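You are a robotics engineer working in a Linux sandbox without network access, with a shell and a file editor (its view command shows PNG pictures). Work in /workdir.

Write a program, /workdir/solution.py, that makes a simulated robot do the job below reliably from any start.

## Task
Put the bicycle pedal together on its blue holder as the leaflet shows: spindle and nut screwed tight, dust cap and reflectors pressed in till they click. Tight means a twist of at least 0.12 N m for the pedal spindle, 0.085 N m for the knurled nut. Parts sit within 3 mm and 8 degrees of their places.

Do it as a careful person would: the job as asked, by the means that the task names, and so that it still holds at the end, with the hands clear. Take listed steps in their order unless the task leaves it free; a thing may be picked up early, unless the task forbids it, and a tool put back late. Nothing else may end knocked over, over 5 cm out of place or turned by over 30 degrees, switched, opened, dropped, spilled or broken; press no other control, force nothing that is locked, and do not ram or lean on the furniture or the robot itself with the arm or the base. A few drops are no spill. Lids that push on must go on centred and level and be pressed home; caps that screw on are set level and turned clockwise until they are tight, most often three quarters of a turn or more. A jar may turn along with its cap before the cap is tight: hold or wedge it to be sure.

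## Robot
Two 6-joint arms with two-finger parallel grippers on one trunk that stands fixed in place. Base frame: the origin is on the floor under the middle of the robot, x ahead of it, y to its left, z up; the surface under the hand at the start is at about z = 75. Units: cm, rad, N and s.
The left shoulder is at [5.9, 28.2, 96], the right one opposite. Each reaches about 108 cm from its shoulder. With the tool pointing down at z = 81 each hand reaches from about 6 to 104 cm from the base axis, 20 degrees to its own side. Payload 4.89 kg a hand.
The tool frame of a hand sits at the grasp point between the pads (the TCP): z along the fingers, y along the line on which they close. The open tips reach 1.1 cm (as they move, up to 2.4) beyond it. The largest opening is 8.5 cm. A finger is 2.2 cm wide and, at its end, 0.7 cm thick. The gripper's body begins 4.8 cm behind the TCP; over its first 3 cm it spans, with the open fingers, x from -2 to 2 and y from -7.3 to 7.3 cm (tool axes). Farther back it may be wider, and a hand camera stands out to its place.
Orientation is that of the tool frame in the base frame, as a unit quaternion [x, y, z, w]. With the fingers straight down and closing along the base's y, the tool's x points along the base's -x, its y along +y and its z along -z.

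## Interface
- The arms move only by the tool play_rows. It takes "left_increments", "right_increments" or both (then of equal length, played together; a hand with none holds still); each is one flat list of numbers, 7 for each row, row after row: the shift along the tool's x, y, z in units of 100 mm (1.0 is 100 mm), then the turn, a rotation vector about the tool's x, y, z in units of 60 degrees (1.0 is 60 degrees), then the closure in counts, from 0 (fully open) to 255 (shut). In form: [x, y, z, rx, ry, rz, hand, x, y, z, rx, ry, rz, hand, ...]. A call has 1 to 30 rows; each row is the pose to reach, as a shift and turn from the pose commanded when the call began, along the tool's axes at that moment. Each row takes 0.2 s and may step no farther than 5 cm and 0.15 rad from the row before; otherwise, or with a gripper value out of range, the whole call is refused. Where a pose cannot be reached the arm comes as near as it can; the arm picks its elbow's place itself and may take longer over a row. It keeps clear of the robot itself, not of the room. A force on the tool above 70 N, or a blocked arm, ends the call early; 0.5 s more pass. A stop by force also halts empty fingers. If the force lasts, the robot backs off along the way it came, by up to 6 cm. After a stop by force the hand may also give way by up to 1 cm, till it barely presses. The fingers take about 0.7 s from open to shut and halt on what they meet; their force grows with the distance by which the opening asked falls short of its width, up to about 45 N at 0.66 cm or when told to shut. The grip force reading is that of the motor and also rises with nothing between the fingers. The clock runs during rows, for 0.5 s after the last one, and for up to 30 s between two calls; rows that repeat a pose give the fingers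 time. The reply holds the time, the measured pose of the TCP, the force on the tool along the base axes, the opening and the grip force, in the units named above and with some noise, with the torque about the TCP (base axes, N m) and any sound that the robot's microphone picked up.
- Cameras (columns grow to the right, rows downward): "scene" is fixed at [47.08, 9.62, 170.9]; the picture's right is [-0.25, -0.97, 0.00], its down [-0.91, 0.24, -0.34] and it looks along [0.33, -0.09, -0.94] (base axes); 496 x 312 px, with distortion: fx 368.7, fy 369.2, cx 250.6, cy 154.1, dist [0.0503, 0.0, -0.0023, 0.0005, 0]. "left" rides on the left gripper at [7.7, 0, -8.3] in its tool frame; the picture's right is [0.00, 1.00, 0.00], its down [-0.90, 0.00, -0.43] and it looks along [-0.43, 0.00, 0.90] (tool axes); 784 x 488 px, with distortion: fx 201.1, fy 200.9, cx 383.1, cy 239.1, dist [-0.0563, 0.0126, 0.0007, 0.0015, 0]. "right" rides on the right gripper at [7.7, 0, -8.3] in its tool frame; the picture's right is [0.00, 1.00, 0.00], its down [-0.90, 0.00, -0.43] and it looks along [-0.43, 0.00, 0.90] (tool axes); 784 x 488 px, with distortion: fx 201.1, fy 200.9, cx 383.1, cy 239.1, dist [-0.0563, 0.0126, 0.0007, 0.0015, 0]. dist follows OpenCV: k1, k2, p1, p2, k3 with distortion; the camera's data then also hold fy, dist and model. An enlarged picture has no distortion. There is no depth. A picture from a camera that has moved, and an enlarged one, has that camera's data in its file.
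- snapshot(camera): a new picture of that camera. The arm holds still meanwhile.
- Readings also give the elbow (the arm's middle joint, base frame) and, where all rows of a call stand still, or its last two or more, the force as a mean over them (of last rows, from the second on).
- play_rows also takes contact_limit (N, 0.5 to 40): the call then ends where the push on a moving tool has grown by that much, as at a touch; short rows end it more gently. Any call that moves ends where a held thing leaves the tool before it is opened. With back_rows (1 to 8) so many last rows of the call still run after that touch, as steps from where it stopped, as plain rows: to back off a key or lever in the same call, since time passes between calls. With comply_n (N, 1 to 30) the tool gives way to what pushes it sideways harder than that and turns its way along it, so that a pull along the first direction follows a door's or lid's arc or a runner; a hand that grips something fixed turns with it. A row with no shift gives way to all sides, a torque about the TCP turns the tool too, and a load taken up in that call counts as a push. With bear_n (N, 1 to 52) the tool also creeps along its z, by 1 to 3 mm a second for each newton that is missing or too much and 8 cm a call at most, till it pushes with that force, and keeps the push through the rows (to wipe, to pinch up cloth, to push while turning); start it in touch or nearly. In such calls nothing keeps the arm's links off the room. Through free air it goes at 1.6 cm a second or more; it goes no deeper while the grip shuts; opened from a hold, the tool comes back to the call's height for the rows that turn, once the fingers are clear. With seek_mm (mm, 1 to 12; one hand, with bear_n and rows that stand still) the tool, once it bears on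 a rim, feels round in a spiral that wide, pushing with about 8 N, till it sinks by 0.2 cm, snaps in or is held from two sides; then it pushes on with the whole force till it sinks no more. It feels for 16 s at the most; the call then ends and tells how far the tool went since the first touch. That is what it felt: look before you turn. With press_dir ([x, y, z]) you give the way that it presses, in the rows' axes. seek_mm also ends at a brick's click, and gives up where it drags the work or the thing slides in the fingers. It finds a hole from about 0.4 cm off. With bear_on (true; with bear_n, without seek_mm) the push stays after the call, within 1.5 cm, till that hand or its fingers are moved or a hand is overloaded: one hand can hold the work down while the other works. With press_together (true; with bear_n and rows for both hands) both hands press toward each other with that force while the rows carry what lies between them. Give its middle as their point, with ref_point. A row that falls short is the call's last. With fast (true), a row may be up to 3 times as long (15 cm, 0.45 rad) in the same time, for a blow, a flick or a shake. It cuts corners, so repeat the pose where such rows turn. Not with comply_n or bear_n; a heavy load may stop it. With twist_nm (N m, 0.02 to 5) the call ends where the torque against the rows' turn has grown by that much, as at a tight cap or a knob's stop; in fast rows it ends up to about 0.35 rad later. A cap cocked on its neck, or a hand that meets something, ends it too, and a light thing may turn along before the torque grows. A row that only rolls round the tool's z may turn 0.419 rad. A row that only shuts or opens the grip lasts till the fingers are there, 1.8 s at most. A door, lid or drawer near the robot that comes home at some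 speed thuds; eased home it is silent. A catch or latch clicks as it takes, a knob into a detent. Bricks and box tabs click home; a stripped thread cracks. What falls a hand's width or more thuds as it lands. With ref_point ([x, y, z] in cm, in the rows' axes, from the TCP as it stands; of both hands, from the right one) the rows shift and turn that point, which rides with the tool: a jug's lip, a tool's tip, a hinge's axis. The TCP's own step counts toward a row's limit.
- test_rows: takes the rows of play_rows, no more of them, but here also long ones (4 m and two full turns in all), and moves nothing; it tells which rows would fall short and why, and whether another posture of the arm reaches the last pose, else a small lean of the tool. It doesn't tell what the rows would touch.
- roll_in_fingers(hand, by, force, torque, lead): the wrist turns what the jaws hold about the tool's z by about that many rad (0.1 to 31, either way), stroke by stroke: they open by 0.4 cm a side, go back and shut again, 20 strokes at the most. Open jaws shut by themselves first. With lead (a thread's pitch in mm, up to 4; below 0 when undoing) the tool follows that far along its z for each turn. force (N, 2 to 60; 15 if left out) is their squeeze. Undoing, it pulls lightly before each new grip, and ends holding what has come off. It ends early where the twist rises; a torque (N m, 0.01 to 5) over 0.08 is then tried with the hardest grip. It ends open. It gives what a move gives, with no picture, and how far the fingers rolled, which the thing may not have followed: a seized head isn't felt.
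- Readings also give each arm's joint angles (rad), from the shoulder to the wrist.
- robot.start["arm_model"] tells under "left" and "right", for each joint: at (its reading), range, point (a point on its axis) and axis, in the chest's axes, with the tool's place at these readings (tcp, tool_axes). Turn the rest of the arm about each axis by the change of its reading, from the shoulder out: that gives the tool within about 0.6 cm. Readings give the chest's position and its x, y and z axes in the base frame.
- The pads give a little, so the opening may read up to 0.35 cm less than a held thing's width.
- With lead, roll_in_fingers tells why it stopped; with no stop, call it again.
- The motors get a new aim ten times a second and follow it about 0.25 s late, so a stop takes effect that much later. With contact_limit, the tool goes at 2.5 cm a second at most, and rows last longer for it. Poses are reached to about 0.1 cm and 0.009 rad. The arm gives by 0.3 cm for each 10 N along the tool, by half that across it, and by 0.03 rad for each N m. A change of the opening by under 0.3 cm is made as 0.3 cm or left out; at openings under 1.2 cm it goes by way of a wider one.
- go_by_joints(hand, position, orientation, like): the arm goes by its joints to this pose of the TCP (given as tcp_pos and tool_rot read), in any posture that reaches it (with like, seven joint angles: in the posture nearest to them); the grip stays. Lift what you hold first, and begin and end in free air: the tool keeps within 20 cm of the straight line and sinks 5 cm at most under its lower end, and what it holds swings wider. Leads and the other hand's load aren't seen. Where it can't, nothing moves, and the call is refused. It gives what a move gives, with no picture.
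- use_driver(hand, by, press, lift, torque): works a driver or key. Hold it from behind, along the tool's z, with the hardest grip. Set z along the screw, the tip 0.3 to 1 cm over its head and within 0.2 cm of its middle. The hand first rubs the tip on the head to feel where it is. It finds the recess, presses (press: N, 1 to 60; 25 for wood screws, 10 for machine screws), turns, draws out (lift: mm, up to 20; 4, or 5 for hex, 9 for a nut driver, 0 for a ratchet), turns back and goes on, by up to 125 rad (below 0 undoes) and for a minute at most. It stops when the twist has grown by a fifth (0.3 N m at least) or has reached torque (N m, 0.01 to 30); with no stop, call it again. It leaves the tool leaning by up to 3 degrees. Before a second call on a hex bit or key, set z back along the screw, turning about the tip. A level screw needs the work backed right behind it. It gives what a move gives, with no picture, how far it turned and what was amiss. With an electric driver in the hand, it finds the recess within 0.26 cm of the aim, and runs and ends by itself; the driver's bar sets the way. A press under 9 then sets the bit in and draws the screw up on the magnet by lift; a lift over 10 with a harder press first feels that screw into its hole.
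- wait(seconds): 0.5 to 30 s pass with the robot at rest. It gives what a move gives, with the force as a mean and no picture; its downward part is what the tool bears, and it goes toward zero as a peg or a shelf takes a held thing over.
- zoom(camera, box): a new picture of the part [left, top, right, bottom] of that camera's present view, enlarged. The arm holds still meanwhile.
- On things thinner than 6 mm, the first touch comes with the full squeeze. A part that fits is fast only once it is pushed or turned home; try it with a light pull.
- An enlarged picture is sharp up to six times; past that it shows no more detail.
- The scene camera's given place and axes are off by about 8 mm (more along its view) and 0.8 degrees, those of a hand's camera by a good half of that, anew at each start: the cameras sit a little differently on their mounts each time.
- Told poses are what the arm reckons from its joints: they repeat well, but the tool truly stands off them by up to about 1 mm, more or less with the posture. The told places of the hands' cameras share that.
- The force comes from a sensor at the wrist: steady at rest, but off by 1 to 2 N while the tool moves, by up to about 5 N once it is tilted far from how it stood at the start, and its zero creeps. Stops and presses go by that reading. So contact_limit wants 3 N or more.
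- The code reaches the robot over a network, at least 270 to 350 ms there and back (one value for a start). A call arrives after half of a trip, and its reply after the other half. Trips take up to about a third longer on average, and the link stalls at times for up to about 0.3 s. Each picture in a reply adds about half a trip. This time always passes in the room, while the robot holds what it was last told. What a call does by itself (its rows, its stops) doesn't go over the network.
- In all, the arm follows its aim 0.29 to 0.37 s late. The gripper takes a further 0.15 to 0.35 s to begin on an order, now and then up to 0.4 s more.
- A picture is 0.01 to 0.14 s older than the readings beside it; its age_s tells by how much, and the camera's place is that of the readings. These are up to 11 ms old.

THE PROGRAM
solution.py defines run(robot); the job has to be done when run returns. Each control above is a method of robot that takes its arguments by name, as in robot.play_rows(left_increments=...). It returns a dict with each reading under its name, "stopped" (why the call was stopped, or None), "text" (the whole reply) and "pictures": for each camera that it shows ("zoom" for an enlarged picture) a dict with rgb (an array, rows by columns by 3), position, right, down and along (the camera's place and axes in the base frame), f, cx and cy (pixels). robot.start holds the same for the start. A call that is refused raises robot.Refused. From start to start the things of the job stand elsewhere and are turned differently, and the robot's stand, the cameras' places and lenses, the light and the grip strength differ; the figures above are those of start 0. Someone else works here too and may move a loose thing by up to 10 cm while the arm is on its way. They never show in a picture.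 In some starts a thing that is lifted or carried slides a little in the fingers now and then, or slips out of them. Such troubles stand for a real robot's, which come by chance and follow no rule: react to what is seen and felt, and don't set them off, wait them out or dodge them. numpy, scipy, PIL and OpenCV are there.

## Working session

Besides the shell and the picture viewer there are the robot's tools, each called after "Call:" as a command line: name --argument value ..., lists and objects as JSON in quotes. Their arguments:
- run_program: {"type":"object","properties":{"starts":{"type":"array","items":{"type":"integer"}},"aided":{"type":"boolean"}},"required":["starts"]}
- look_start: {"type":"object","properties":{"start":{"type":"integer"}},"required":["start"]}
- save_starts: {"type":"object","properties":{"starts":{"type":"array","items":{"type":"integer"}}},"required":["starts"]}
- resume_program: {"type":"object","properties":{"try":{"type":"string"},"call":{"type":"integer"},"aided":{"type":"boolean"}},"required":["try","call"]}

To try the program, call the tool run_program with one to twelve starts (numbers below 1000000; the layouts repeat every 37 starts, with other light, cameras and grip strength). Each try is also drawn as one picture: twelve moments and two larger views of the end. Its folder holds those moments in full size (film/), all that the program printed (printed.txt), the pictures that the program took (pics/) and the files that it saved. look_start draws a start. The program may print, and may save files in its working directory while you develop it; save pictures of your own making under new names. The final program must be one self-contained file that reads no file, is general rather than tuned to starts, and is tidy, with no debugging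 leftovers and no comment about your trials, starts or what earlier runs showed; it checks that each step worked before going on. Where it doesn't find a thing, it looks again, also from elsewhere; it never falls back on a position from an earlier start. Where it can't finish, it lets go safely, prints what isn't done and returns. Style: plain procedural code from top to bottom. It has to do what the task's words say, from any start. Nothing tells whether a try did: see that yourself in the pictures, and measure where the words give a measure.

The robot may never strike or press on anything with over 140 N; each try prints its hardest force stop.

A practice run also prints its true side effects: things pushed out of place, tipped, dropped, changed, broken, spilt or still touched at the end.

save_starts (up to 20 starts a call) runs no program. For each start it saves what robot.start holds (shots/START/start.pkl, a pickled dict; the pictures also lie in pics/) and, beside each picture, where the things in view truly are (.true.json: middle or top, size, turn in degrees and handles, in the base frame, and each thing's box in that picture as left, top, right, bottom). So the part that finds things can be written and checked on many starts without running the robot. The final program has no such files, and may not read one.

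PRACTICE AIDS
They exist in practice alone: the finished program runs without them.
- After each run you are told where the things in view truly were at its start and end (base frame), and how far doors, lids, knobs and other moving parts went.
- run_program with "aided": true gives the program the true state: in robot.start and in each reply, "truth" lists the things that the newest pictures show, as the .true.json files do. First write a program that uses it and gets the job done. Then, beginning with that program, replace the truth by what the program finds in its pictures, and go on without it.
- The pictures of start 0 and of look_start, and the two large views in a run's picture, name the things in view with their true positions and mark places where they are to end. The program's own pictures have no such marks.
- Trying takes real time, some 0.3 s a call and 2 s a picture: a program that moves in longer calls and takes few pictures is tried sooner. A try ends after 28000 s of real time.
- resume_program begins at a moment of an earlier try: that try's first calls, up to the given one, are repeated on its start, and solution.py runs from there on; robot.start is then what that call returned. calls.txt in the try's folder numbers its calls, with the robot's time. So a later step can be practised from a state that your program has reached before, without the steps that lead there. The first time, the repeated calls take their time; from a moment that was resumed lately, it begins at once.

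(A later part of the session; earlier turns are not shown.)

```bash
cd /workdir/src; cat e_sight.py x_truth.py z_drops.py; cat ../build.sh; cat ../off.py ../vw.py
```

```text
# ---------------------------------------------------------------- looking about

PARTS = ('seal', 'large bearing', 'reflector 1', 'reflector 2', 'sleeve', 'small bearing', 'cap', 'spindle', 'body', 'nut')
# Views of the holder that pin down a camera: (az, tilt, the holder's place along the tool's x and z).
SURVEY = ((100, 0, 4, 10), (100, 0, 4, 4), (60, 50, 10, 4), (60, 50, 10, 20), (0, 0, 10, 20),
          (-80, 50, 10, 4), (-100, 0, 4, 4), (-120, 50, 10, 20))


def drawn_in(hand, tcp, R):
    """The place nearest to tcp, on the way to the shoulder, that the arm reaches with ease."""
    inward = ([6, 42 * SIDE[hand], 0] - tcp) * [1, 1, 0]
    places = [tcp + k * inward / np.linalg.norm(inward) for k in range(30)]
    return next((p for p in places if slack(hand, p, R) > 0.5), places[-1])


def overlook(hand, point, az, radius):
    """A picture of the surroundings of a point from well above."""
    take_over(hand)
    rise(hand, travel_height(pose(hand)[1]))
    S['gap'][hand] = 0
    R = tool_axes(az, 20)
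    travel(hand, drawn_in(hand, point + spin(az) @ [-13.5, 0, 29] - R @ LENS, R), az, 20)
    return look(hand, point, radius)


def find_holder():
    for hand, y in (('right', -5), ('left', 10), ('right', -30), ('left', 30)):
        middle = np.array([80, y, TABLE + BOARD[2]])
        view = overlook(hand, middle, 0, 26)
        found = [(0, None)]
        for _, sighted in leads(view, 'holder', (middle, np.eye(3)), (25, 40)):
            for yaw in range(0, 180, 30):
                (where,), score = fit(view, [(SHAPE['holder'], sighted - 2 * UP, spin(yaw))], [view['gripper']], sighted,
                                      (2.5, 2.5, 2.5, 0, 0, 16))
                found.append((score, where))
        score, where = max(found, key=lambda option: option[0])
        note('holder', len(found), round(score, 2), where and where[0])  #DEV
        if score > MARK['holder'][2]:
            S['holder'] = where[0], spin(wrap(heading(where[1][:, 0]), 180))
            return
    raise Trouble('the blue holder cannot be found')


def gauge(hand):
    """Looks at the holder from all round to learn how the hand's camera sits."""
    views, land = [], relief()
    for az, tilt, x, z in SURVEY:
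        R, target = tool_axes(az * SIDE[hand], tilt), S['holder'][0] + 3 * UP
        tcp = target - R @ [x, 0, z]
        tcp = drawn_in(hand, np.r_[tcp[:2], max(tcp[2], travel_height(R))], R)
        across, down, depth = (target - tcp - R @ LENS) @ R @ LENS_AXES
        clear = -0.85 < down / depth < (0.08 if abs(across / depth) < 0.6 else 0.4) and abs(across / depth) < 1.1
        if clear and crowding(land, tcp, R, 0) == 0 and travel(hand, tcp, az * SIDE[hand], tilt):
            views.append(look(hand, target - UP, 8))
    return calibrate(hand, views)


def survey():
    """Finds the holder and every part. Till they are known, the hands stay above the tallest of them."""
    S['fixtures'] = [([block(-1, 1, -1, 1, 0, BOARD[2] + 12, 'steel')], TABLE * UP, np.eye(3))]
    find_holder()
    views = []
    for hand in ('right', 'left'):
        for y in (9, 29):
            p, Q = S['holder']
            views.append(overlook(hand, p + Q @ [-3.5, y * SIDE[hand], 0], 0, 16.5))
        if not (gauge(hand) or gauge(hand)):
            raise Trouble(f'the {hand} camera does not see the holder clearly')
    for name in PARTS:
        hunt(views, name)
    for name in PARTS:
        if name not in S['loose']:
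            search(name)
    S['fixtures'] = []


def search(name):
    """Looks for a part: first where it was last seen, then all over the board, then from other sides."""
    p, Q = S['holder']
    last = S['last seen'].get(name, p)
    spots = sorted((p + Q @ [-3.5, y, 0] for y in (-29, -9, 9, 29)), key=lambda spot: np.linalg.norm(spot - last))
    stations = [(np.r_[last[:2], p[2]], 0, 13)] + [(spot, 0, 16.5) for spot in spots]
    stations += [(spot + Q @ [x, 0, 0], az, 14) for x, az in ((7, 70), (7, -70), (-14, 0)) for spot in spots]
    for count, (point, az, radius) in enumerate(stations):
        if count == 9:
            S['mistakes'].clear()
        hand = S['busy'] if point[1] * SIDE[S['busy']] > -12 else 'left' if point[1] > 0 else 'right'
        if hunt([overlook(hand, point, az, radius)], name, fallen=True, margin=14 * (count > 4)):
            return
    raise Trouble(f'the {name} cannot be found')


def close_look(hand, name, p, Q):
    return look(hand, p + Q[:, 2] * 0.55 * height(name), {'spindle': 6.5, 'body': 5.0}.get(name, max(2.4, 0.7 * height(name))))


def sight(hand, name, where, reach):
    """Measures a loose part from close by; None if it is not within reach of where it was."""
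    p, Q = where
    view = close_look(hand, name, p, Q)
    mark = p + Q[:, 2] * MARK[kind(name)][1]
    score, p, Q = max((size_up(view, name, mark, floor_under(hand, p) + z, Q, reach, 15 * (period > 0))
                       for axes, z, period in resting_ways(name, True) if abs(axes[2, 2] - Q[2, 2]) < 0.5),
                      key=lambda option: option[0])
    if name in ('seal', 'large bearing') and score > 0.7:
        shape = SHAPE[name] + stand_of(name, p, Q)
        ((by_size, _),), _ = fit(view, [(shape, p, Q)], [view['gripper']], p, (0.02, 0.02, 0.02, 0, 0, 0))
        p = p + 0.5 * (by_size - p) * (abs(by_size[2] - p[2]) < 0.2)
    note_sight(hand, name, score, p, Q)  #DEV
    return (p, Q) if score > 0.7 * MARK[kind(name)][2] else None


def sight_held():
    """Checks how the held part sits between the fingers, and takes note if it has slid."""
    hand, name, foot, axes = S['held']
    tcp, R = pose(hand)
    things = in_hand()
    view = close_look(hand, name, *things[0][1:])
    ((p, Q),), score = fit(view, things, scenery() + [view['gripper']], tcp + R @ [0, 0, 1.5], (0.3, 0.02, 0, 0, 0, 0),
                           spin(angles(hand)[0]))
    note_held(score, R.T @ (p - things[0][1]))  #DEV
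    if score > 0.2:
        S['held'] = hand, name, R.T @ (p - tcp), axes


def in_hand():
    """The held part as a thing in the room, if there is one."""
    if S['held'] is None:
        return []
    hand, name, foot, axes = S['held']
    tcp, R = pose(hand)
    return [(SHAPE[kind(name)], tcp + R @ foot, R @ axes)]


def sight_fitted(view, name, seeds, leeway, least):
    """Finds how a part on the tower is turned and how high it sits; True if it shows with at least this score."""
    start, Q = placed(name)
    riders = [n for n in S['fitted'] if name == 'body' and kind(n) == 'reflector']
    others = scenery([name] + riders) + in_hand() + [view['gripper']]
    ((p, Q),), score = max((fit(view, [(SHAPE[kind(name)], start, spin(yaw) @ Q)], others, start + UP * height(name) / 2, leeway)
                            for yaw in seeds), key=lambda option: option[1])
    note('fitted', name, round(score, 2), p - S['holder'][0], round(heading(Q[:, 0]), 1), brief(true_of(name, p)))  #DEV
    if score < least or np.linalg.norm((p - start)[:2]) > 0.7:
        return False
    z = max(p[2] - S['holder'][0][2], SEAT[kind(name)])
    S['fitted'][name] = np.r_[S['fitted'][name][0][:2], z], carrier(name)[1].T @ Q
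    return True


def sight_tower(hand):
    """Measures the holder again as this hand sees it, and the body's turn on it; True if they were seen."""
    p, Q = S['holder']
    view = look(hand, p + UP * (6 if 'body' in S['fitted'] else 2.5), 7.5)
    others = scenery()[len(S['fixtures']) + 1:] + in_hand() + [view['gripper']]
    (where,), score = fit(view, [(SHAPE['holder'], p, Q)], others, p + 2 * UP, (0.4, 0.4, 0.02, 0, 0, 3))
    note('tower', hand, round(score, 2), where[0], round(heading(where[1][:, 0]), 1), true_brief('holder'))  #DEV
    if score > 0.4 and abs(where[0][2] - S['board'][hand]) < 0.3:
        S['holder'] = where
    if 'body' in S['fitted']:
        leeway = (0.02, 0.02, 0, 0, 0, 15)
        return sight_fitted(view, 'body', [0], leeway, 0.4) or sight_fitted(view, 'body', range(0, 180, 20), leeway, 0.3)
    return score > 0.4


def sight_hexagon(hand):
    view = look(hand, placed('spindle')[0] + 1.8 * UP, 2.8)
    return sight_fitted(view, 'spindle', (0, 20, 40), (0, 0, 0.6, 0, 0, 11), 0.3)


def view_tower():
    """Looks down on the tower from close above it."""
    point, spot = S['holder'][0] + 17 * UP, np.array([0, 0, 4.0])
    stance = best_stance(point, lambda tilt: spot, 6.0, (15, 20, 25, 30, 35))
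    if stance is None:
        raise Trouble('no hand can look at the pedal')
    hand, az, tilt = stance
    stand_over(hand, point, az, tilt, spot, 6.0, 0)
    return sight_tower(hand)


def on_tower(name, Q):
    """Looks whether a part sits on its place or a little above it, turned about as these axes are."""
    hand = S['busy']
    rise(hand, travel_height(pose(hand)[1]))
    p = goal_of(name)[0]
    holder, axes = carrier(name)
    S['fitted'][name] = axes.T @ (p + 0.9 * UP - holder), axes.T @ Q
    for again in (np.linalg.norm((pose(hand)[0] - p)[:2]) > 5, True):
        if again:
            view_tower()
        view = close_look(S['busy'], name, *placed(name))
        seeds = {'spindle': (0, 20, 40), 'body': (0, 20, -20)}.get(name, [0])
        if sight_fitted(view, name, seeds, (0.1, 0.1, 1.2, 0, 0, 11 * (len(seeds) > 1)), max(0.25, 0.65 * MARK[kind(name)][2])):
            return True
    del S['fitted'][name]
    return False


# ---- dev shim
import pickle, traceback, inspect
np.set_printoptions(precision=2, suppress=True, linewidth=220)
NAMES={'seal ring':'seal','spacer sleeve':'sleeve','pedal body':'body','pedal spindle':'spindle','knurled nut':'nut','dust cap':'cap','pedal reflector':'reflector','pedal holder':'holder'}
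D={'n':0,'T':{},'all':[]}
def begin_log():
    D['log']=open('log.txt','w'); D['calls']=open('moves.txt','w')
    take_truth(S['robot'].start)
def note(*a):
    t=f"#{D['n']} t={S['reply'].get('time_s',0):.0f} "+' '.join(str(x) for x in a).replace('np.float64','').replace('array','').replace('\n','')
    D['log'].write(t+'\n'); D['log'].flush(); D['calls'].write(t+'\n')
def tname(t): return NAMES.get(t['name'],t['name'])
def take_truth(reply):
    D['truth']=reply.get('truth') or []
    for t in D['truth']:
        D['all']=[u for u in D['all'] if u['name']!=t['name'] or (tname(t)=='reflector' and np.linalg.norm(np.subtract(u['centre'],t['centre']))>1)]+[t]
def log_call(control,arguments,reply):
    D['n']+=1
    if reply.get('pictures'): take_truth(reply)
    if 'left_tcp_pos' in reply and control!='zoom':
        h=next((x for x in SIDE if x+'_increments' in arguments),S['busy'])
        notes=[l[:150] for l in reply['text'].split('\n') if not l.startswith(('left_','right_','chest','time_s','left joints','right joints','stops so far')) and l.strip()]
        opts={k:v for k,v in arguments.items() if k in('contact_limit','bear_n','twist_nm','seek_mm','comply_n')}
        az,tilt=angles(h)
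        D['calls'].write(f"#{D['n']} t={reply['time_s']:.1f} {h[0]} n={len(arguments.get(h+'_increments',[]))//7} {opts or ''} p={pose(h)[0]} az={az:.1f} tilt={tilt:.1f} F={reply[h+'_force']} M={reply[h+'_moment']} w={opening(h)} g={reply[h+'_grasp_force']} {notes or ''}\n"); D['calls'].flush()
        odd=[l for l in notes if not any(k in l for k in('torque grew','changed by as much'))]
        if odd: note('   text',odd)
def true_of(name,near=None,pool='truth'):
    c=[t for t in D[pool] if tname(t)==kind(name)]
    if near is not None: c.sort(key=lambda t:np.linalg.norm(np.array(t['centre'][:2])-near[:2]))
    return c[0] if c else None
def brief(t): return t and f"{tname(t)}:{t['centre']} z{t['foot_top_z'][0]} y{t['yaw']:.0f} t{t['tilt']}"
def true_brief(name): return brief(true_of(name))
def true_error(name,p,Q,pool='truth'):
    t=true_of(name,p,pool)
    if t is None: return None
    return p+Q[:,2]*height(name)/2-t['centre'], t['tilt'], wrap(heading(Q[:,0])-t['yaw'],SYMMETRY.get(kind(name),1e-3))
def note_hunt(name,found):
    sc,p,Q=max(found,key=lambda f:f[0])
    if p is None: return note('hunt',name,'nothing')
    w=max([f for f in found[1:] if np.linalg.norm(f[1][:2]-p[:2])>2.5],key=lambda f:f[0],default=(0,p))
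    e=true_error(name,p,Q,'all')
    note('hunt',name,len(found),f'{sc:.2f}',p-S['holder'][0],f'up {Q[2,2]:.1f}','err',e and (e[0],e[1],round(e[2])),f'| other {w[0]:.2f}',w[1]-S['holder'][0],'WRONG' if e and np.linalg.norm(e[0])>1.2 else '')
def note_sight(hand,name,score,p,Q):
    e=true_error(name,p,Q); L=tool_axes(angles(hand)[0],0)
    if e: D['sighterr']=e[0]@pose(hand)[1]
    note('sight',name,hand[0],f'{score:.2f}','err',e and (e[0]@L*[1,1,-1],e[1],round(e[2],1)),'OFF' if e and np.linalg.norm(e[0])>0.45 else '')
def note_held(s0,d0):
    hand,name,foot,axes=S['held']; tcp,R=pose(hand); e=true_error(name,tcp+R@foot,R@axes)
    d=e and -e[0]@R+D.get('sighterr',np.zeros(3))
    note('held',name,f'{s0:.2f}',d0,'true slide',e and (d,e[1],round(e[2],1)),'SLID' if e and (np.linalg.norm(d)>0.22 or 1.5<e[1]<178) else '')
def note_truth():
    if 'truth' not in S['robot'].start: return
    call('snapshot',camera=S['busy'])
    note('   truth',' | '.join(brief(t) for t in D['truth'] if tname(t) in [kind(n) for n in S['fitted']][-2:]+['holder']))
def keep(hand,pic):
    tag=next(f.function for f in inspect.stack()[2:] if f.function not in('look','close_look'))
    state={k:S.get(k) for k in S if k not in('robot','reply','hulls')}
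    pic={k:v for k,v in pic.items() if k!='rgb'}
    name=next((f.frame.f_locals['name'] for f in inspect.stack()[2:5] if 'name' in f.frame.f_locals),'')
    pickle.dump(dict(n=D['n'],tag=tag,name=name,hand=hand,pic=pic,pose=pose(hand),width=opening(hand),truth=D['truth'],state=state),open(f"v{D['n']:04d}_{tag}.pkl",'wb'))
def note_step(name):
    note('=====',name)
    pickle.dump({k:S.get(k) for k in S if k not in('robot','reply','hulls')},open(f"s{D['n']:04d}.pkl",'wb'))
def drop_data():
    rng=np.random.default_rng(int(abs(S['robot'].start['right_tcp_pos'][0]*1000+S['robot'].start['left_tcp_pos'][1]*77)))
    S['fixtures'].append(([block(-1,1,-1,1,0,BOARD[2]+12.9,'steel')],TABLE*UP,np.eye(3)))
    for name in ('sleeve','cap','reflector 1','small bearing','large bearing','nut','seal','reflector 2','spindle','body'):
        if kind(name)=='reflector':
            S['fitted']['body']=(UP*5.3,spin(90))
        try: hand=pick_up(name) or pick_up(name)
        except Trouble as e:
            note('skip',name,e); S['fitted'].clear(); continue
        goal=goal_of(name)[0]
        S['fitted'].clear()
        if hand is None: continue
        foot=S['held'][2]; p,R=pose(hand); az,tilt=angles(hand)
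        rise(hand,travel_height(R,-(R@foot)[2]))
        p=pose(hand)[0]; way=(goal-p)*[1,1,0]; L=np.linalg.norm(way)
        a=rng.uniform(0,max(1,L-7))
        go(hand,p+way*a/L,az,tilt)
        S['gap'][hand]=WIDTH[kind(name)]+1.2
        go(hand,p+way*min(1,(a+9)/L),az,tilt,step=2.5)
        S['held']=None; S['last seen'][name]=pose(hand)[0]
        note('DROP',name,p+way*a/L,'heard' in S['reply']['text'])
        call('wait',seconds=2)
        overlook(hand,np.r_[pose(hand)[0][:2],S['holder'][0][2]],0,13)
        def mine():
            c=[t for t in D['truth'] if tname(t)==kind(name) and not any(kind(n)==kind(name) and np.linalg.norm(w[0][:2]-t['centre'][:2])<1.5 for n,w in S['loose'].items()) and not any(np.linalg.norm(np.subtract(t['centre'],c))<0.5 for c in D.get('done',[]))]
            return c[0] if c else None
        t=mine()
        if t is None:
            park(hand); call('snapshot',camera='scene'); t=mine()
        note('LANDED',name,t)
        if t is None or t['centre'][2]<74: continue
        D.setdefault('done',[]).append(t['centre'])
        for az in (0,70,-70):
            overlook(hand,np.array(t['centre'])+rng.normal(0,0.5,3),az,6)
D['steps']=lambda steps:steps[:1]+[('drops',drop_data)]
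#!/bin/bash
cd /workdir/src
F="a_base.py b_plan.py c_vision.py d_move.py e_sight.py f_steps.py"
case $1 in
 dev) cat $F x_truth.py $2 > ../solution.py;;
 final) cat $F | grep -v '#DEV$' > ../solution.py;;
esac
python3 -m py_compile ../solution.py && wc -l ../solution.py
# offline harness
import sys,glob,time,pickle
sys.path.insert(0,'/workdir')
from vw import load
from mont import mont
exec(''.join(open('/workdir/src/'+f).read() for f in ('a_base.py','b_plan.py','c_vision.py','d_move.py','e_sight.py','f_steps.py')))
np.set_printoptions(precision=2, suppress=True, linewidth=220)
NAMES={'seal ring':'seal','spacer sleeve':'sleeve','pedal body':'body','pedal spindle':'spindle','knurled nut':'nut','dust cap':'cap','pedal reflector':'reflector','pedal holder':'holder'}
D={}
def note(*a): print(*a)
def index(run): return [(int(f.split('/')[-1][1:5]),f.split('/')[-1][6:-4]) for f in sorted(glob.glob(f'/workdir/runs/{run}/v*.pkl'))]
def enter(run,n,mount=None):
    d=load(run,n); S.update(d['state']); S.update(hulls={},fixtures=S.get('fixtures') or [],mistakes=[]); S.setdefault('board',{'left':76.2,'right':76.2})
    h=d['hand']; S['reply']={h+'_tcp_pos':d['pose'][0],h+'_tool_rot':Rotation.from_matrix(d['pose'][1]).as_quat(),h+'_grip_width':d['width']}
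    if mount is not None: S['mount']=mount
    elif not S['mount']: S['mount']={'left':np.zeros(6),'right':np.zeros(6)}
    if D.get('tintrun')!=run:
        D['tintrun']=run; S['tint']={}; S['last seen']={}
        for m,t in index(run)[:16]:
            if t=='overlook':
                e=load(run,m); wood=np.median(e['pic']['rgb'].reshape(-1,3),axis=0)+1
                S['tint'].setdefault(e['hand'],np.clip([1.07,1,0.87]/(wood/wood[1]),0.88,1.12))
    d['view']=view_of(h,d['pic']); return d
def truths(d,name): return [t for t in d['truth'] if NAMES.get(t['name'],t['name'])==kind(name)]
def overlay(view,things,others=(),sc=1,label='',sp=None):
    im=cv2.resize((255*(view['rgb'][...,::-1]/255.)**0.8).astype(np.uint8),None,fx=sc,fy=sc,interpolation=cv2.INTER_CUBIC)
    if things:
        e=outline(view,things,list(others),sp or 6*pixel_size(view,things[0][1]))
        for (u,v),s in zip(project(view,e['points']),e['sign']): cv2.circle(im,(int(round((u+.5)*sc-.5)),int(round((v+.5)*sc-.5))),1,(255,0,255) if s else (0,255,0),-1)
    im=im[::-1,::-1].copy(); cv2.putText(im,label,(5,22),0,0.7,(255,255,0),2); return im
def cal(run,tag='cal'):
    out={}; M={'left':np.zeros(6),'right':np.zeros(6)}
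    for h in SIDE:
        ds=[d for d in (enter(run,n,M) for n,t in index(run) if t in tag.split(',')) if d['hand']==h]
        S['holder']=ds[0]['state']['holder']; t0=time.time()
        ok=calibrate(h,[d['view'] for d in ds]); out[h]=(S['holder'],ds)
    return M,out
def note_hunt(name,found):
    for sc,p,Q in sorted(found[1:],key=lambda f:-f[0])[:2]: print('  hunt',name,round(sc,2),p-S['holder'][0],Q[2,2].round(1),round(heading(Q[:,0])))
def note_sight(*a): pass
def note_held(*a): print('held',a[:4])
def true_brief(*a): return ''
def brief(*a): return ''
def true_of(*a): return None
import sys,glob,cv2,pickle,numpy as np
from mont import mont
def load(run,n):
    f=glob.glob(f'/workdir/runs/{run}/v{int(n):04d}_*.pkl')[0]; d=pickle.load(open(f,'rb'))
    g=sorted(glob.glob(f'/workdir/runs/{run}/pics/*_zoom.png'),key=lambda x:int(x.split('/')[-1].split('_')[0]))[sorted(glob.glob(f'/workdir/runs/{run}/v*.pkl')).index(f)]
    d['pic']['rgb']=cv2.imread(g)[...,::-1].copy(); return d
if __name__=='__main__':
    cols,sc=int(sys.argv[1]),float(sys.argv[2]); ims=[]
    for a in sys.argv[3:]:
        if '_' in a: run=a; continue
        d=load(run,a); im=d['pic']['rgb'][::-1,::-1,::-1].copy(); cv2.putText(im,f"{run[4:]} {a} {d['tag']}",(5,24),0,0.8,(255,0,255),2); ims.append(im)
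    mont(ims,'/workdir/pics/m.png',cols,sc)
```

```bash
cd /workdir/src; cat f_steps.py
```

```text
# ---------------------------------------------------------------- fetching

def holds(hand, name):
    return -0.4 < opening(hand) - WIDTH[kind(name)] < 0.25


def forget(name):
    """Takes a part off the map of the board; the stand that it rested on stays."""
    p, Q = S['loose'].pop(name)
    S['last seen'][name] = p
    if stand_of(name, p, Q):
        S['fixtures'].append((stand_of(name, p, Q), p, Q))


def still_there(hand, name, reach):
    """Looks at a loose part again and keeps what was seen; False if it is gone or stands otherwise."""
    p, Q = before = S['loose'].pop(name)
    seen = sight(hand, name, before, reach)
    S['loose'][name] = seen or before
    if seen is None:
        S['mistakes'].append((kind(name), p))
        forget(name)
        return False
    turned = abs(wrap(heading(seen[1][:, 0]) - heading(Q[:, 0]), 180))
    return np.abs((seen[0] - p) / [0.8, 0.8, 0.3]).max() < 1 and (turned < 12 or name == 'spindle')


def pick_up(name):
    """Takes a part into a hand and returns that hand, or None if this try failed."""
    if name not in S['loose']:
        search(name)
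    if S['loose'][name][1][2, 2] < 0.9:  #DEV
        raise Trouble('fallen')  #DEV
    plan = plan_carry(name)
    note('plan', name, plan, S['loose'][name][0])  #DEV
    if plan is None:
        raise Trouble(f'no hand can bring the {name} from where it is to its place')
    hand, az, tilt, grip, spot, gap = plan

    def point():
        p, Q = S['loose'][name]
        return p + Q @ grip

    yaw = heading(S['loose'][name][1][:, 0])
    above = height(name) - grip[2] + 2.5
    if not (stand_over(hand, point(), az, tilt, spot, gap, above) and still_there(hand, name, 1.2)):
        return None
    if kind(name) in ('body', 'reflector'):
        az += wrap(heading(S['loose'][name][1][:, 0]) - yaw, 180)
    go(hand, point() + UP * (above - 1.0), az, tilt, spot)
    arrived = go(hand, point(), az, tilt, spot, step=0.5, contact_limit=6)
    if not (still_there(hand, name, 0.4) and arrived):
        return None
    tcp, R = pose(hand)
    if np.linalg.norm(point() - tcp - R @ spot) > 0.2:
        go(hand, point(), az, tilt, spot, step=0.5, contact_limit=6)
    jaws(hand, 0)
    p, Q = S['loose'][name]
    forget(name)
    if not holds(hand, name):
        jaws(hand, gap)
        return None
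    tcp, R = pose(hand)
    if kind(name) == 'reflector':
        Q = spin(wrap(heading(R[:, 1]) - heading(Q[:, 0]), 180)) @ Q
    S['held'] = hand, name, R.T @ (p - tcp) * [1, 0, 1], R.T @ Q
    return hand


def lost(hand, name):
    """True if the part has slipped out of the hand."""
    if holds(hand, name):
        return False
    jaws(hand, 0)
    if holds(hand, name):
        return False
    note('LOST', name)  #DEV
    S['last seen'][name] = pose(hand)[0]
    S['held'] = None
    return True


def line_up(hand, name, entry):
    """Holds the part upright just above the height where it meets the tower; gives (az, tilt) or None."""
    gap = WIDTH[kind(name)] + 0.6
    for again in (False, True, True):
        foot, axes = S['held'][2:]
        cost, az, tilt = arrival(hand, name, foot, axes, gap, tower_relief(name))
        if not np.isfinite(cost):
            return None
        R = tool_axes(az, tilt)
        point = np.r_[goal_of(name)[0][:2], S['holder'][0][2] + entry + 1.0]
        arrived = travel(hand, point - R @ foot, az, tilt, -(R @ foot)[2])
        if lost(hand, name):
            return None
        if arrived:
            sight_held()
            sight_tower(hand)
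            now = S['held'][3]
            if abs(np.degrees(np.arctan2(-now[0, 2], -now[2, 2])) - tilt) < 4:
                break
    else:
        return None
    foot, axes = S['held'][2:]
    tilt = np.degrees(np.arctan2(-axes[0, 2], -axes[2, 2]))
    p, Q = goal_of(name)
    askew = wrap(heading(Q[:, 0]) - heading(tool_axes(az, tilt) @ axes[:, 0]), 180)
    if kind(name) in ('body', 'reflector') and abs(askew) < 8:
        az += askew
    go(hand, np.r_[p[:2], S['holder'][0][2] + entry + 0.4], az, tilt, foot, step=1.0)
    return None if lost(hand, name) else (az, tilt)


def foot_height():
    """Height of the held part's foot above the holder's foot."""
    hand, _, foot, _ = S['held']
    tcp, R = pose(hand)
    return (tcp + R @ foot)[2] - S['holder'][0][2]


def lower(hand, name, stance, enough, force):
    """Lowers the held part till its foot is below the height that is enough; on a rim it tries a little aside."""
    goal = np.r_[goal_of(name)[0][:2], S['holder'][0][2]]
    low = LET_GO.get(kind(name), SEAT[kind(name)]) - 0.3
    level, way = spin(stance[0]), 0
    for ahead, aside in ((0, 0), (0.12, 0), (-0.12, 0), (0.25, 0), (-0.25, 0), (0, 0.15), (0, -0.15)):
        point = goal + level @ [way * ahead, aside, 0]
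        if way:
            go(hand, point + UP * (foot_height() + 0.4), *stance, S['held'][2], step=0.3, contact_limit=12)
        go(hand, point + UP * low, *stance, S['held'][2], step=0.4, contact_limit=force)
        if not lost(hand, name) and foot_height() > enough:
            bear(hand, force + 2, rows=3)
        if S['held'] is None or lost(hand, name):
            return False
        note('set', name, (way * ahead, aside), 'foot', round(foot_height(), 2), 'enough', enough, S['reply'][hand + '_force'] @ level)  #DEV
        if foot_height() < enough:
            return True
        way = way or np.copysign(1, S['reply'][hand + '_force'] @ level[:, 0])
    return False


def mount(name, entry, enough, force, twist=False):
    """Fetches a part and leaves it on the tower; with twist it gets a sixth of a turn clockwise under a push."""
    for _ in range(12):
        if S['held'] is None and pick_up(name) is None:
            continue
        hand, axes = S['held'][0], goal_of(name)[1]
        stance = line_up(hand, name, entry)
        if stance is None and S['held'] is not None:
            put_down()
            continue
        if stance is not None and lower(hand, name, stance, enough, force):
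            if twist:
                push = 0.45 * S['reply'][hand + '_grasp_force'] if 'bearing' in name else 4
                bear(hand, push, rows=4)
                turn(hand, goal_of(name)[0], -55, step=4, bear_n=push)
                note('twisted in', name, round(foot_height(), 2))  #DEV
            if name == 'body':
                axes = spin(heading(in_hand()[0][2][:, 0]))
            S['held'], S['last seen'][name] = None, goal_of(name)[0]
            jaws(hand, WIDTH[kind(name)] + 0.8)
        if S['held'] is None and on_tower(name, axes):
            return
    raise Trouble(f'the {name} would not go onto its place')


def put_down():
    """Stands the held part on the board again."""
    hand, name, foot, axes = S['held']
    note('PUT DOWN', name)  #DEV
    raise Trouble(f'the {name} sits badly in the hand')


def mark_home(name):
    offset, axes = S['fitted'][name]
    S['fitted'][name] = np.r_[offset[:2], SEAT[kind(name)]], axes


# ---------------------------------------------------------------- pressing and screwing

def press(name, forces, gap=0.0, tilts=TILTS, azimuths=AZIMUTHS, aside=0.0, clicks=False):
    """Presses on a fitted part with the fingertips; True once it is home."""
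    def spot(tilt):
        return np.array([1.0 * (tilt > 0), 0, tip_reach(gap)])

    def top():
        p, Q = placed(name)
        return p + UP * height(name) + aside * Q[:, 0]

    home = S['holder'][0][2] + SEAT[kind(name)] + height(name)
    beside = [n for n in S['fitted'] if n != 'cap' or name == 'cap']
    stance = best_stance(np.r_[top()[:2], home], spot, gap, tilts, azimuths, beside)
    if stance is None:
        raise Trouble(f'no hand can press on the {name}')
    hand, az, tilt = stance
    other = hand != S['busy']
    stand_over(hand, top(), az, tilt, spot(tilt), gap, 3.0 if gap == 0 else SPINDLE_TOP - SEAT[name] + 1.0)
    if other:
        sight_tower(hand)
    go(hand, top() + UP * 0.8, az, tilt, spot(tilt), step=0.5, contact_limit=8)
    go(hand, np.r_[top()[:2], home - 0.5], az, tilt, spot(tilt), step=0.4, contact_limit=5)
    clicked = 'heard' in S['reply']['text']
    proud = (pose(hand)[0] + pose(hand)[1] @ spot(tilt))[2] - home
    for force in forces:
        if clicked and clicks:
            break
        clicked = 'heard' in bear(hand, force)['text']
        proud = (pose(hand)[0] + pose(hand)[1] @ spot(tilt))[2] - home
        note('press', name, force, round(proud, 2), clicked)  #DEV
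    note('pressed', name, stance, round(proud, 2), clicked)  #DEV
    rise(hand, pose(hand)[0][2] + 1.5)
    if abs(proud) < 0.3:
        mark_home(name)
    return abs(proud) < 0.3


def screw_down(name, grip, spot, gap):
    """Turns a part clockwise, stroke by stroke, till it resists; gives the hand and its sweep."""
    def point():
        return placed(name)[0] + UP * grip

    plan = plan_strokes(point(), spot, gap, TILTS[:8], list(S['fitted']))
    note('strokes', name, plan)  #DEV
    if plan is None:
        raise Trouble(f'no hand can turn the {name}')
    hand, tilt, first, last = plan
    stand_over(hand, point(), first, tilt, spot(tilt), gap, 4.5)
    sight_tower(hand)
    go(hand, point(), first, tilt, spot(tilt), step=0.5, contact_limit=8)
    turns, balks = 0.0, 0
    while balks < 2 and turns < 7:
        swing_back(hand, point(), first, tilt, spot(tilt))
        jaws(hand, 0)
        if not holds(hand, name):
            jaws(hand, gap)
            raise Trouble(f'the {name} is not where it was set')
        stopped = turn(hand, point(), last - first, PITCH, twist_nm=0.08)['stopped']
        made = wrap(first - angles(hand)[0] - 120) + 120
        turns += made / 360
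        offset, axes = S['fitted'][name]
        S['fitted'][name] = np.r_[offset[:2], max(SEAT[name], offset[2] - PITCH * made / 360)], axes
        note('stroke', name, round(turns, 2), stopped and stopped[:60])  #DEV
        jaws(hand, gap)
        balks = balks + 1 if made < 30 else 0
        if stopped and turns > 5:
            break
    return plan


def swing_back(hand, point, az, tilt, spot):
    """Turns the open jaws back around what stands between them."""
    if az - angles(hand)[0] > 10:
        turn(hand, point, az - angles(hand)[0])
    tcp, R = pose(hand)
    if np.linalg.norm(tcp + R @ spot - point) > 0.08:
        go(hand, point, az, tilt, spot, step=1.0)


def tighten(hand, centre, last, aim, step):
    """Shuts the jaws and turns clockwise, at most to the heading last; True once the twist reaches the aim."""
    gap = S['gap'][hand]
    zero = 0.0
    for _ in range(3):
        play(hand, [(np.zeros(3), np.zeros(3))] * 2)
        zero += twist_on(hand, centre) / 3
    jaws(hand, 0)
    twist = 0.0
    while twist < aim and angles(hand)[0] - 5 > last:
        turn(hand, centre, -step if twist > 0.08 else -5)
        twist = twist_on(hand, centre) - zero
        note('twist', round(angles(hand)[0]), round(twist, 3), opening(hand))  #DEV
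    jaws(hand, gap)
    return twist >= aim


def fit_spindle():
    def shaft_spot(tilt):
        return np.array([0, 0, 1.2])

    def hex_spot(tilt):
        return np.array([0.7, 0, tip_reach(2.0) - 0.35])

    mount('spindle', BOSS_TOP, BOSS_TOP - 0.15, 5, twist=True)
    screw_down('spindle', 9.0, shaft_spot, 2.0)
    for _ in range(6):
        centre = S['holder'][0] + UP * (BOSS_TOP + 0.7)
        plan = plan_strokes(centre, hex_spot, 3.2, (30, 35), ['spindle'])
        note('hex', plan)  #DEV
        if plan is None:
            break
        hand, tilt, first, last = plan
        stand_over(hand, centre, first - 30, tilt, hex_spot(tilt), 3.2, 3.0)
        sight_tower(hand)
        if not sight_hexagon(hand):
            continue
        p, Q = placed('spindle')
        if p[2] - S['holder'][0][2] > SEAT['spindle'] + 0.2:
            screw_down('spindle', 9.0, shaft_spot, 2.0)
            continue
        centre = np.r_[p[:2], centre[2]]
        az = first - (first - heading(Q[:, 0])) % 60
        go(hand, centre + UP * 1.5, az, tilt, hex_spot(tilt))
        go(hand, centre, az, tilt, hex_spot(tilt), step=0.4, contact_limit=8)
        if tighten(hand, centre, max(last, az - 70), 0.27, 2):
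            return mark_home('spindle')
    raise Trouble('the spindle is not tight')


def fit_bearing(name, rest, least_tilt):
    mount(name, SPINDLE_TOP, rest, 8, twist=True)
    if not any(press(name, (22, 32, 42, 50), 1.05, [t for t in TILTS if t >= least_tilt]) for _ in range(3)):
        raise Trouble(f'the {name} does not go home')


def fit_loosely(name):
    mount(name, SPINDLE_TOP, SEAT[name] + 0.35, 8)
    mark_home(name)


def fit_nut():
    def spot(tilt):
        return np.array([0.6 * (tilt > 6), 0, 2.0])

    mount('nut', SPINDLE_TOP, SPINDLE_TOP - 0.1, 5, twist=True)
    for aim in (0.14, 0.125, 0.11, 0.11):
        hand, tilt, first, last = screw_down('nut', 0.6, spot, 2.6)
        passes = 0
        for _ in range(4):
            if passes < 2:
                centre = placed('nut')[0] + UP * 0.6
                swing_back(hand, centre, first, tilt, spot(tilt))
                passes += tighten(hand, centre, max(last, first - 70), aim, 4)
        if passes == 2 and press('nut', (), 1.05):
            return
    raise Trouble('the nut is not tight')


def square_body():
    """The body spins freely on its bearings: turns it to lie along the holder."""
    for _ in range(3):
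        if not view_tower():
            continue
        p, Q = placed('body')
        error = wrap(heading(goal_of('body')[1][:, 0]) - heading(Q[:, 0]), 180)
        note('body yaw error', round(error, 1))  #DEV
        if abs(error) < 3:
            return
        turn_body(p + UP * 4.9, heading(Q[:, 0]), error)
    raise Trouble('the body does not lie along the holder')


def turn_body(hub, yaw, error):
    spot = np.array([0, 0, 1.8])
    for share in (1.0, 0.5, 0.25):
        best = None
        for tilt in TILTS:
            for az in wrap(yaw + np.array([0, 180, 15, -15, 165, 195, 30, -30, 150, 210])):
                for hand in SIDE:
                    ends = [(a, tool_axes(a, tilt)) for a in (az, az + share * error)]
                    if best is None and all(abs(a) < 150 and slack(hand, hub - R @ spot + UP * 5, R) > 0.3 for a, R in ends):
                        best = hand, az, tilt
        if best is not None:
            hand, az, tilt = best
            stand_over(hand, hub, az, tilt, spot, 4.0, 4.5)
            if go(hand, hub, az, tilt, spot, step=0.5, contact_limit=6):
                jaws(hand, 0)
                turn(hand, hub, share * error)
                jaws(hand, 4.0)
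            return


def fit_cap():
    mount('cap', SPINDLE_TOP, SEAT['cap'] + 0.5, 8)
    if not any(press('cap', (20, 30, 40, 50), clicks=True) for _ in range(2)):
        raise Trouble('the dust cap does not click in')


def fit_reflector(name):
    mount(name, 11.1, 9.0, 5)
    p, Q = placed(name)
    azimuths = wrap(heading(Q[:, 1]) + np.array([0, 180]))
    if not any(press(name, (15, 25, 35, 50), azimuths=azimuths[np.abs(azimuths) < 150], aside=0.4 * S['slots'][0],
                     clicks=True) for _ in range(2)):
        raise Trouble('a reflector does not click in')
    S['slots'].pop(0)


# ---------------------------------------------------------------- the job

def run(robot):
    S.update(robot=robot, reply=robot.start, gap={'left': 8.5, 'right': 8.5}, fixtures=[], loose={}, fitted={},
             hulls={}, busy='left', held=None, slots=[-1, 1], holder=None, board={}, mistakes=[], tint={},
             mount={hand: np.zeros(6) for hand in SIDE})
    S['last seen'] = {}
    begin_log()  #DEV
    steps = [('finding the parts', survey),
             ('spindle', fit_spindle),
             ('seal ring', lambda: fit_loosely('seal')),
             ('large bearing', lambda: fit_bearing('large bearing', 6.3, 25)),
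             ('sleeve', lambda: fit_loosely('sleeve')),
             ('body', lambda: fit_loosely('body')),
             ('small bearing', lambda: fit_bearing('small bearing', SPINDLE_TOP - 0.06, 0)),
             ('nut', fit_nut),
             ('dust cap', fit_cap),
             ('body in line', square_body),
             ('first reflector', lambda: fit_reflector('reflector 1')),
             ('second reflector', lambda: fit_reflector('reflector 2')),
             ('last check of the body', square_body)]
    steps = D.get('steps', list)(steps)  #DEV
    try:
        while steps:
            note_step(steps[0][0])  #DEV
            steps[0][1]()
            steps.pop(0)
            note_truth()  #DEV
        print('The pedal is assembled.')
    except (Trouble, robot.Refused) as reason:
        print(f'Stopped: {reason}. Not done: {", ".join(name for name, _ in steps)}.')
        note('STOPPED', reason)  #DEV
        note_truth()  #DEV
    for hand in SIDE:
        park(hand)
```

```bash
cd /workdir/runs; ls | tr '\n' ' '; for r in 023_* 024_*; do grep -h "set seal" $r/log.txt | sed "s/^/${r:4} /" | cut -c1-110; done
```

```text
002_start0 003_start19 004_start0 005_start0 006_start0 007_start0 007_start16 007_start18 007_start6 008_start0 009_start0 010_start0 011_start0 012_start0 013_start0 014_start0 015_start0 016_start0 017_start0 018_start0 019_start0 020_start0 020_start19 020_start6 021_start0 021_start1 021_start19 021_start6 022_start10 022_start11 022_start12 022_start13 022_start14 022_start15 022_start2 022_start3 022_start4 022_start5 022_start8 022_start9 023_start0 023_start11 023_start13 023_start14 023_start2 023_start4 023_start5 023_start9 024_start1 024_start10 024_start12 024_start15 024_start16 024_start17 024_start18 024_start2 024_start3 024_start6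 024_start7 024_start8 025_start37 025_start38 025_start40 025_start41 025_start43 025_start45 025_start48 025_start50 start0 #133 t=303 set seal (0, 0) foot 4.86 enough 5.1499999999999995 [-1.3  2.4  6.8]
start11 #142 t=300 set seal (0, 0) foot 4.9 enough 5.1499999999999995 [-0.4  1.   6.5]
start13 #150 t=343 set seal (0, 0) foot 5.88 enough 5.1499999999999995 [-1.3  3.4 10.5]
start13 #153 t=348 set seal ((-0.12), 0) foot 5.04 enough 5.1499999999999995 [-0.1  6.2  4.6]
start14 #145 t=310 set seal (0, 0) foot 4.94 enough 5.1499999999999995 [-1.4  0.6  8. ]
start2 #150 t=317 set seal (0, 0) foot 4.82 enough 5.1499999999999995 [ 2.3 -0.9  5.4]
start4 #138 t=314 set seal (0, 0) foot 4.88 enough 5.1499999999999995 [-1.2 -0.2  6.2]
start5 #139 t=310 set seal (0, 0) foot 5.86 enough 5.1499999999999995 [ 0.6  1.3 10.7]
start5 #142 t=314 set seal ((0.12), 0) foot 5.12 enough 5.1499999999999995 [-1.   2.4  1.9]
start9 #137 t=309 set seal (0, 0) foot 5.72 enough 5.1499999999999995 [ 0.6 -0.3  8.8]
start9 #140 t=314 set seal ((0.12), 0) foot 5.74 enough 5.1499999999999995 [ 0.5 -0.2 10.4]
start9 #143 t=319 set seal ((-0.12), 0) foot 5.64 enough 5.1499999999999995 [-2.   1.5  9.1]
start9 #146 t=324 set seal ((0.25), 0) foot 4.9 enough 5.1499999999999995 [-0.7  0.3  1.5]
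start1 #151 t=320 set seal (0, 0) foot 4.88 enough 5.1499999999999995 [0.3 1.  0.7]
start10 #137 t=287 set seal (0, 0) foot 4.83 enough 5.1499999999999995 [-1.2 -0.9  6.2]
start12 #138 t=291 set seal (0, 0) foot 5.72 enough 5.1499999999999995 [ 0.4  1.2 11.1]
start12 #140 t=294 set seal ((0.12), 0) foot 4.76 enough 5.1499999999999995 [1.1 3.  2.8]
start15 #139 t=292 set seal (0, 0) foot 4.84 enough 5.1499999999999995 [-1.   0.2  6.1]
start16 #150 t=310 set seal (0, 0) foot 5.83 enough 5.1499999999999995 [-3.6 -0.2 10.5]
start16 #153 t=315 set seal ((-0.12), 0) foot 5.75 enough 5.1499999999999995 [-3.1 -2.3 10.8]
start16 #156 t=319 set seal ((0.12), 0) foot 4.86 enough 5.1499999999999995 [-5.4 -7.6  5.1]
start17 #144 t=298 set seal (0, 0) foot 4.87 enough 5.1499999999999995 [-0.7  1.   6.2]
start18 #141 t=289 set seal (0, 0) foot 4.81 enough 5.1499999999999995 [0.1 0.3 7.6]
start2 #140 t=294 set seal (0, 0) foot 4.79 enough 5.1499999999999995 [ 1.8 -0.8  4.4]
start3 #140 t=285 set seal (0, 0) foot 5.82 enough 5.1499999999999995 [-0.4  0.9 10.4]
start3 #143 t=289 set seal ((-0.12), 0) foot 5.83 enough 5.1499999999999995 [ 2.8 -0.2 10.4]
start3 #146 t=293 set seal ((0.12), 0) foot 5.81 enough 5.1499999999999995 [-0.2  3.1 10.1]
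start3 #149 t=298 set seal ((-0.25), 0) foot 5.15 enough 5.1499999999999995 [ 2.  -0.7  2. ]
start6 #142 t=297 set seal (0, 0) foot 5.17 enough 5.1499999999999995 [ 1.5 -2.2  1.9]
start6 #144 t=300 set seal ((0.12), 0) foot 5.13 enough 5.1499999999999995 [-0.2 -0.6  1.5]
start7 #148 t=310 set seal (0, 0) foot 5.86 enough 5.1499999999999995 [1.  3.5 9. ]
start7 #151 t=314 set seal ((0.12), 0) foot 5.82 enough 5.1499999999999995 [1.2 3.5 9.7]
start7 #154 t=318 set seal ((-0.12), 0) foot 5.84 enough 5.1499999999999995 [9.9 2.5 8.8]
start7 #157 t=323 set seal ((0.25), 0) foot 5.84 enough 5.1499999999999995 [0.7 3.4 9.4]
start7 #160 t=328 set seal ((-0.25), 0) foot 5.8 enough 5.1499999999999995 [0.5 3.  9.2]
start7 #163 t=332 set seal ((0.0), 0.15) foot 5.81 enough 5.1499999999999995 [ 2.7  0.6 10.4]
start7 #166 t=336 set seal ((0.0), -0.15) foot 5.78 enough 5.1499999999999995 [ 0.4  3.5 10. ]
start7 #174 t=347 set seal (0, 0) foot 12.79 enough 5.1499999999999995 [-1.1  1.5  9.1]
start7 #177 t=351 set seal ((-0.12), 0) foot 12.81 enough 5.1499999999999995 [0.1 1.  9.7]
start7 #180 t=356 set seal ((0.12), 0) foot 12.75 enough 5.1499999999999995 [-0.2  1.5  9.6]
start7 #183 t=360 set seal ((-0.25), 0) foot 12.67 enough 5.1499999999999995 [-1.   1.8 10.7]
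start7 #186 t=365 set seal ((0.25), 0) foot 11.89 enough 5.1499999999999995 [5.1 0.4 3.9]
start7 #189 t=369 set seal ((-0.0), 0.15) foot 11.34 enough 5.1499999999999995 [8.  0.4 9.5]
start7 #192 t=374 set seal ((-0.0), -0.15) foot 10.41 enough 5.1499999999999995 [8.1 3.8 6.2]
start7 #199 t=382 set seal (0, 0) foot 12.69 enough 5.1499999999999995 [-1.4  1.2 10.4]
start7 #202 t=386 set seal ((-0.12), 0) foot 12.63 enough 5.1499999999999995 [-1.2  2.1 10.6]
start7 #205 t=391 set seal ((0.12), 0) foot 12.47 enough 5.1499999999999995 [-1.5  2.4 11.9]
start7 #208 t=395 set seal ((-0.25), 0) foot 12.35 enough 5.1499999999999995 [-0.5  0.9 11. ]
start7 #211 t=400 set seal ((0.25), 0) foot 11.8 enough 5.1499999999999995 [-2.7  1.2 11.5]
start7 #214 t=407 set seal ((-0.0), 0.15) foot 5.56 enough 5.1499999999999995 [-1.7  1.6  9.5]
start7 #217 t=412 set seal ((-0.0), -0.15) foot 5.61 enough 5.1499999999999995 [-1.3  2.2  9.6]
start7 #225 t=425 set seal (0, 0) foot 5.58 enough 5.1499999999999995 [-1.2  1.4  9.4]
start7 #228 t=429 set seal ((-0.12), 0) foot 5.58 enough 5.1499999999999995 [-1.3  1.5  9.1]
start7 #231 t=434 set seal ((0.12), 0) foot 5.56 enough 5.1499999999999995 [-2.8  0.2  9.4]
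start7 #233 t=436 set seal ((-0.25), 0) foot 4.42 enough 5.1499999999999995 [0.  0.4 0.7]
start8 #137 t=293 set seal (0, 0) foot 5.84 enough 5.1499999999999995 [-0.7  2.1 10.6]
start8 #140 t=297 set seal ((-0.12), 0) foot 5.85 enough 5.1499999999999995 [ 2.7  4.  10.8]
start8 #143 t=302 set seal ((0.12), 0) foot 5.79 enough 5.1499999999999995 [-0.3  4.5 10.8]
start8 #146 t=306 set seal ((-0.25), 0) foot 5.83 enough 5.1499999999999995 [ 5.4  3.8 11.9]
start8 #149 t=311 set seal ((0.25), 0) foot 5.75 enough 5.1499999999999995 [-0.2  5.4  9.8]
start8 #151 t=314 set seal ((-0.0), 0.15) foot 4.86 enough 5.1499999999999995 [ 1.5 -0.3  3.4]
```

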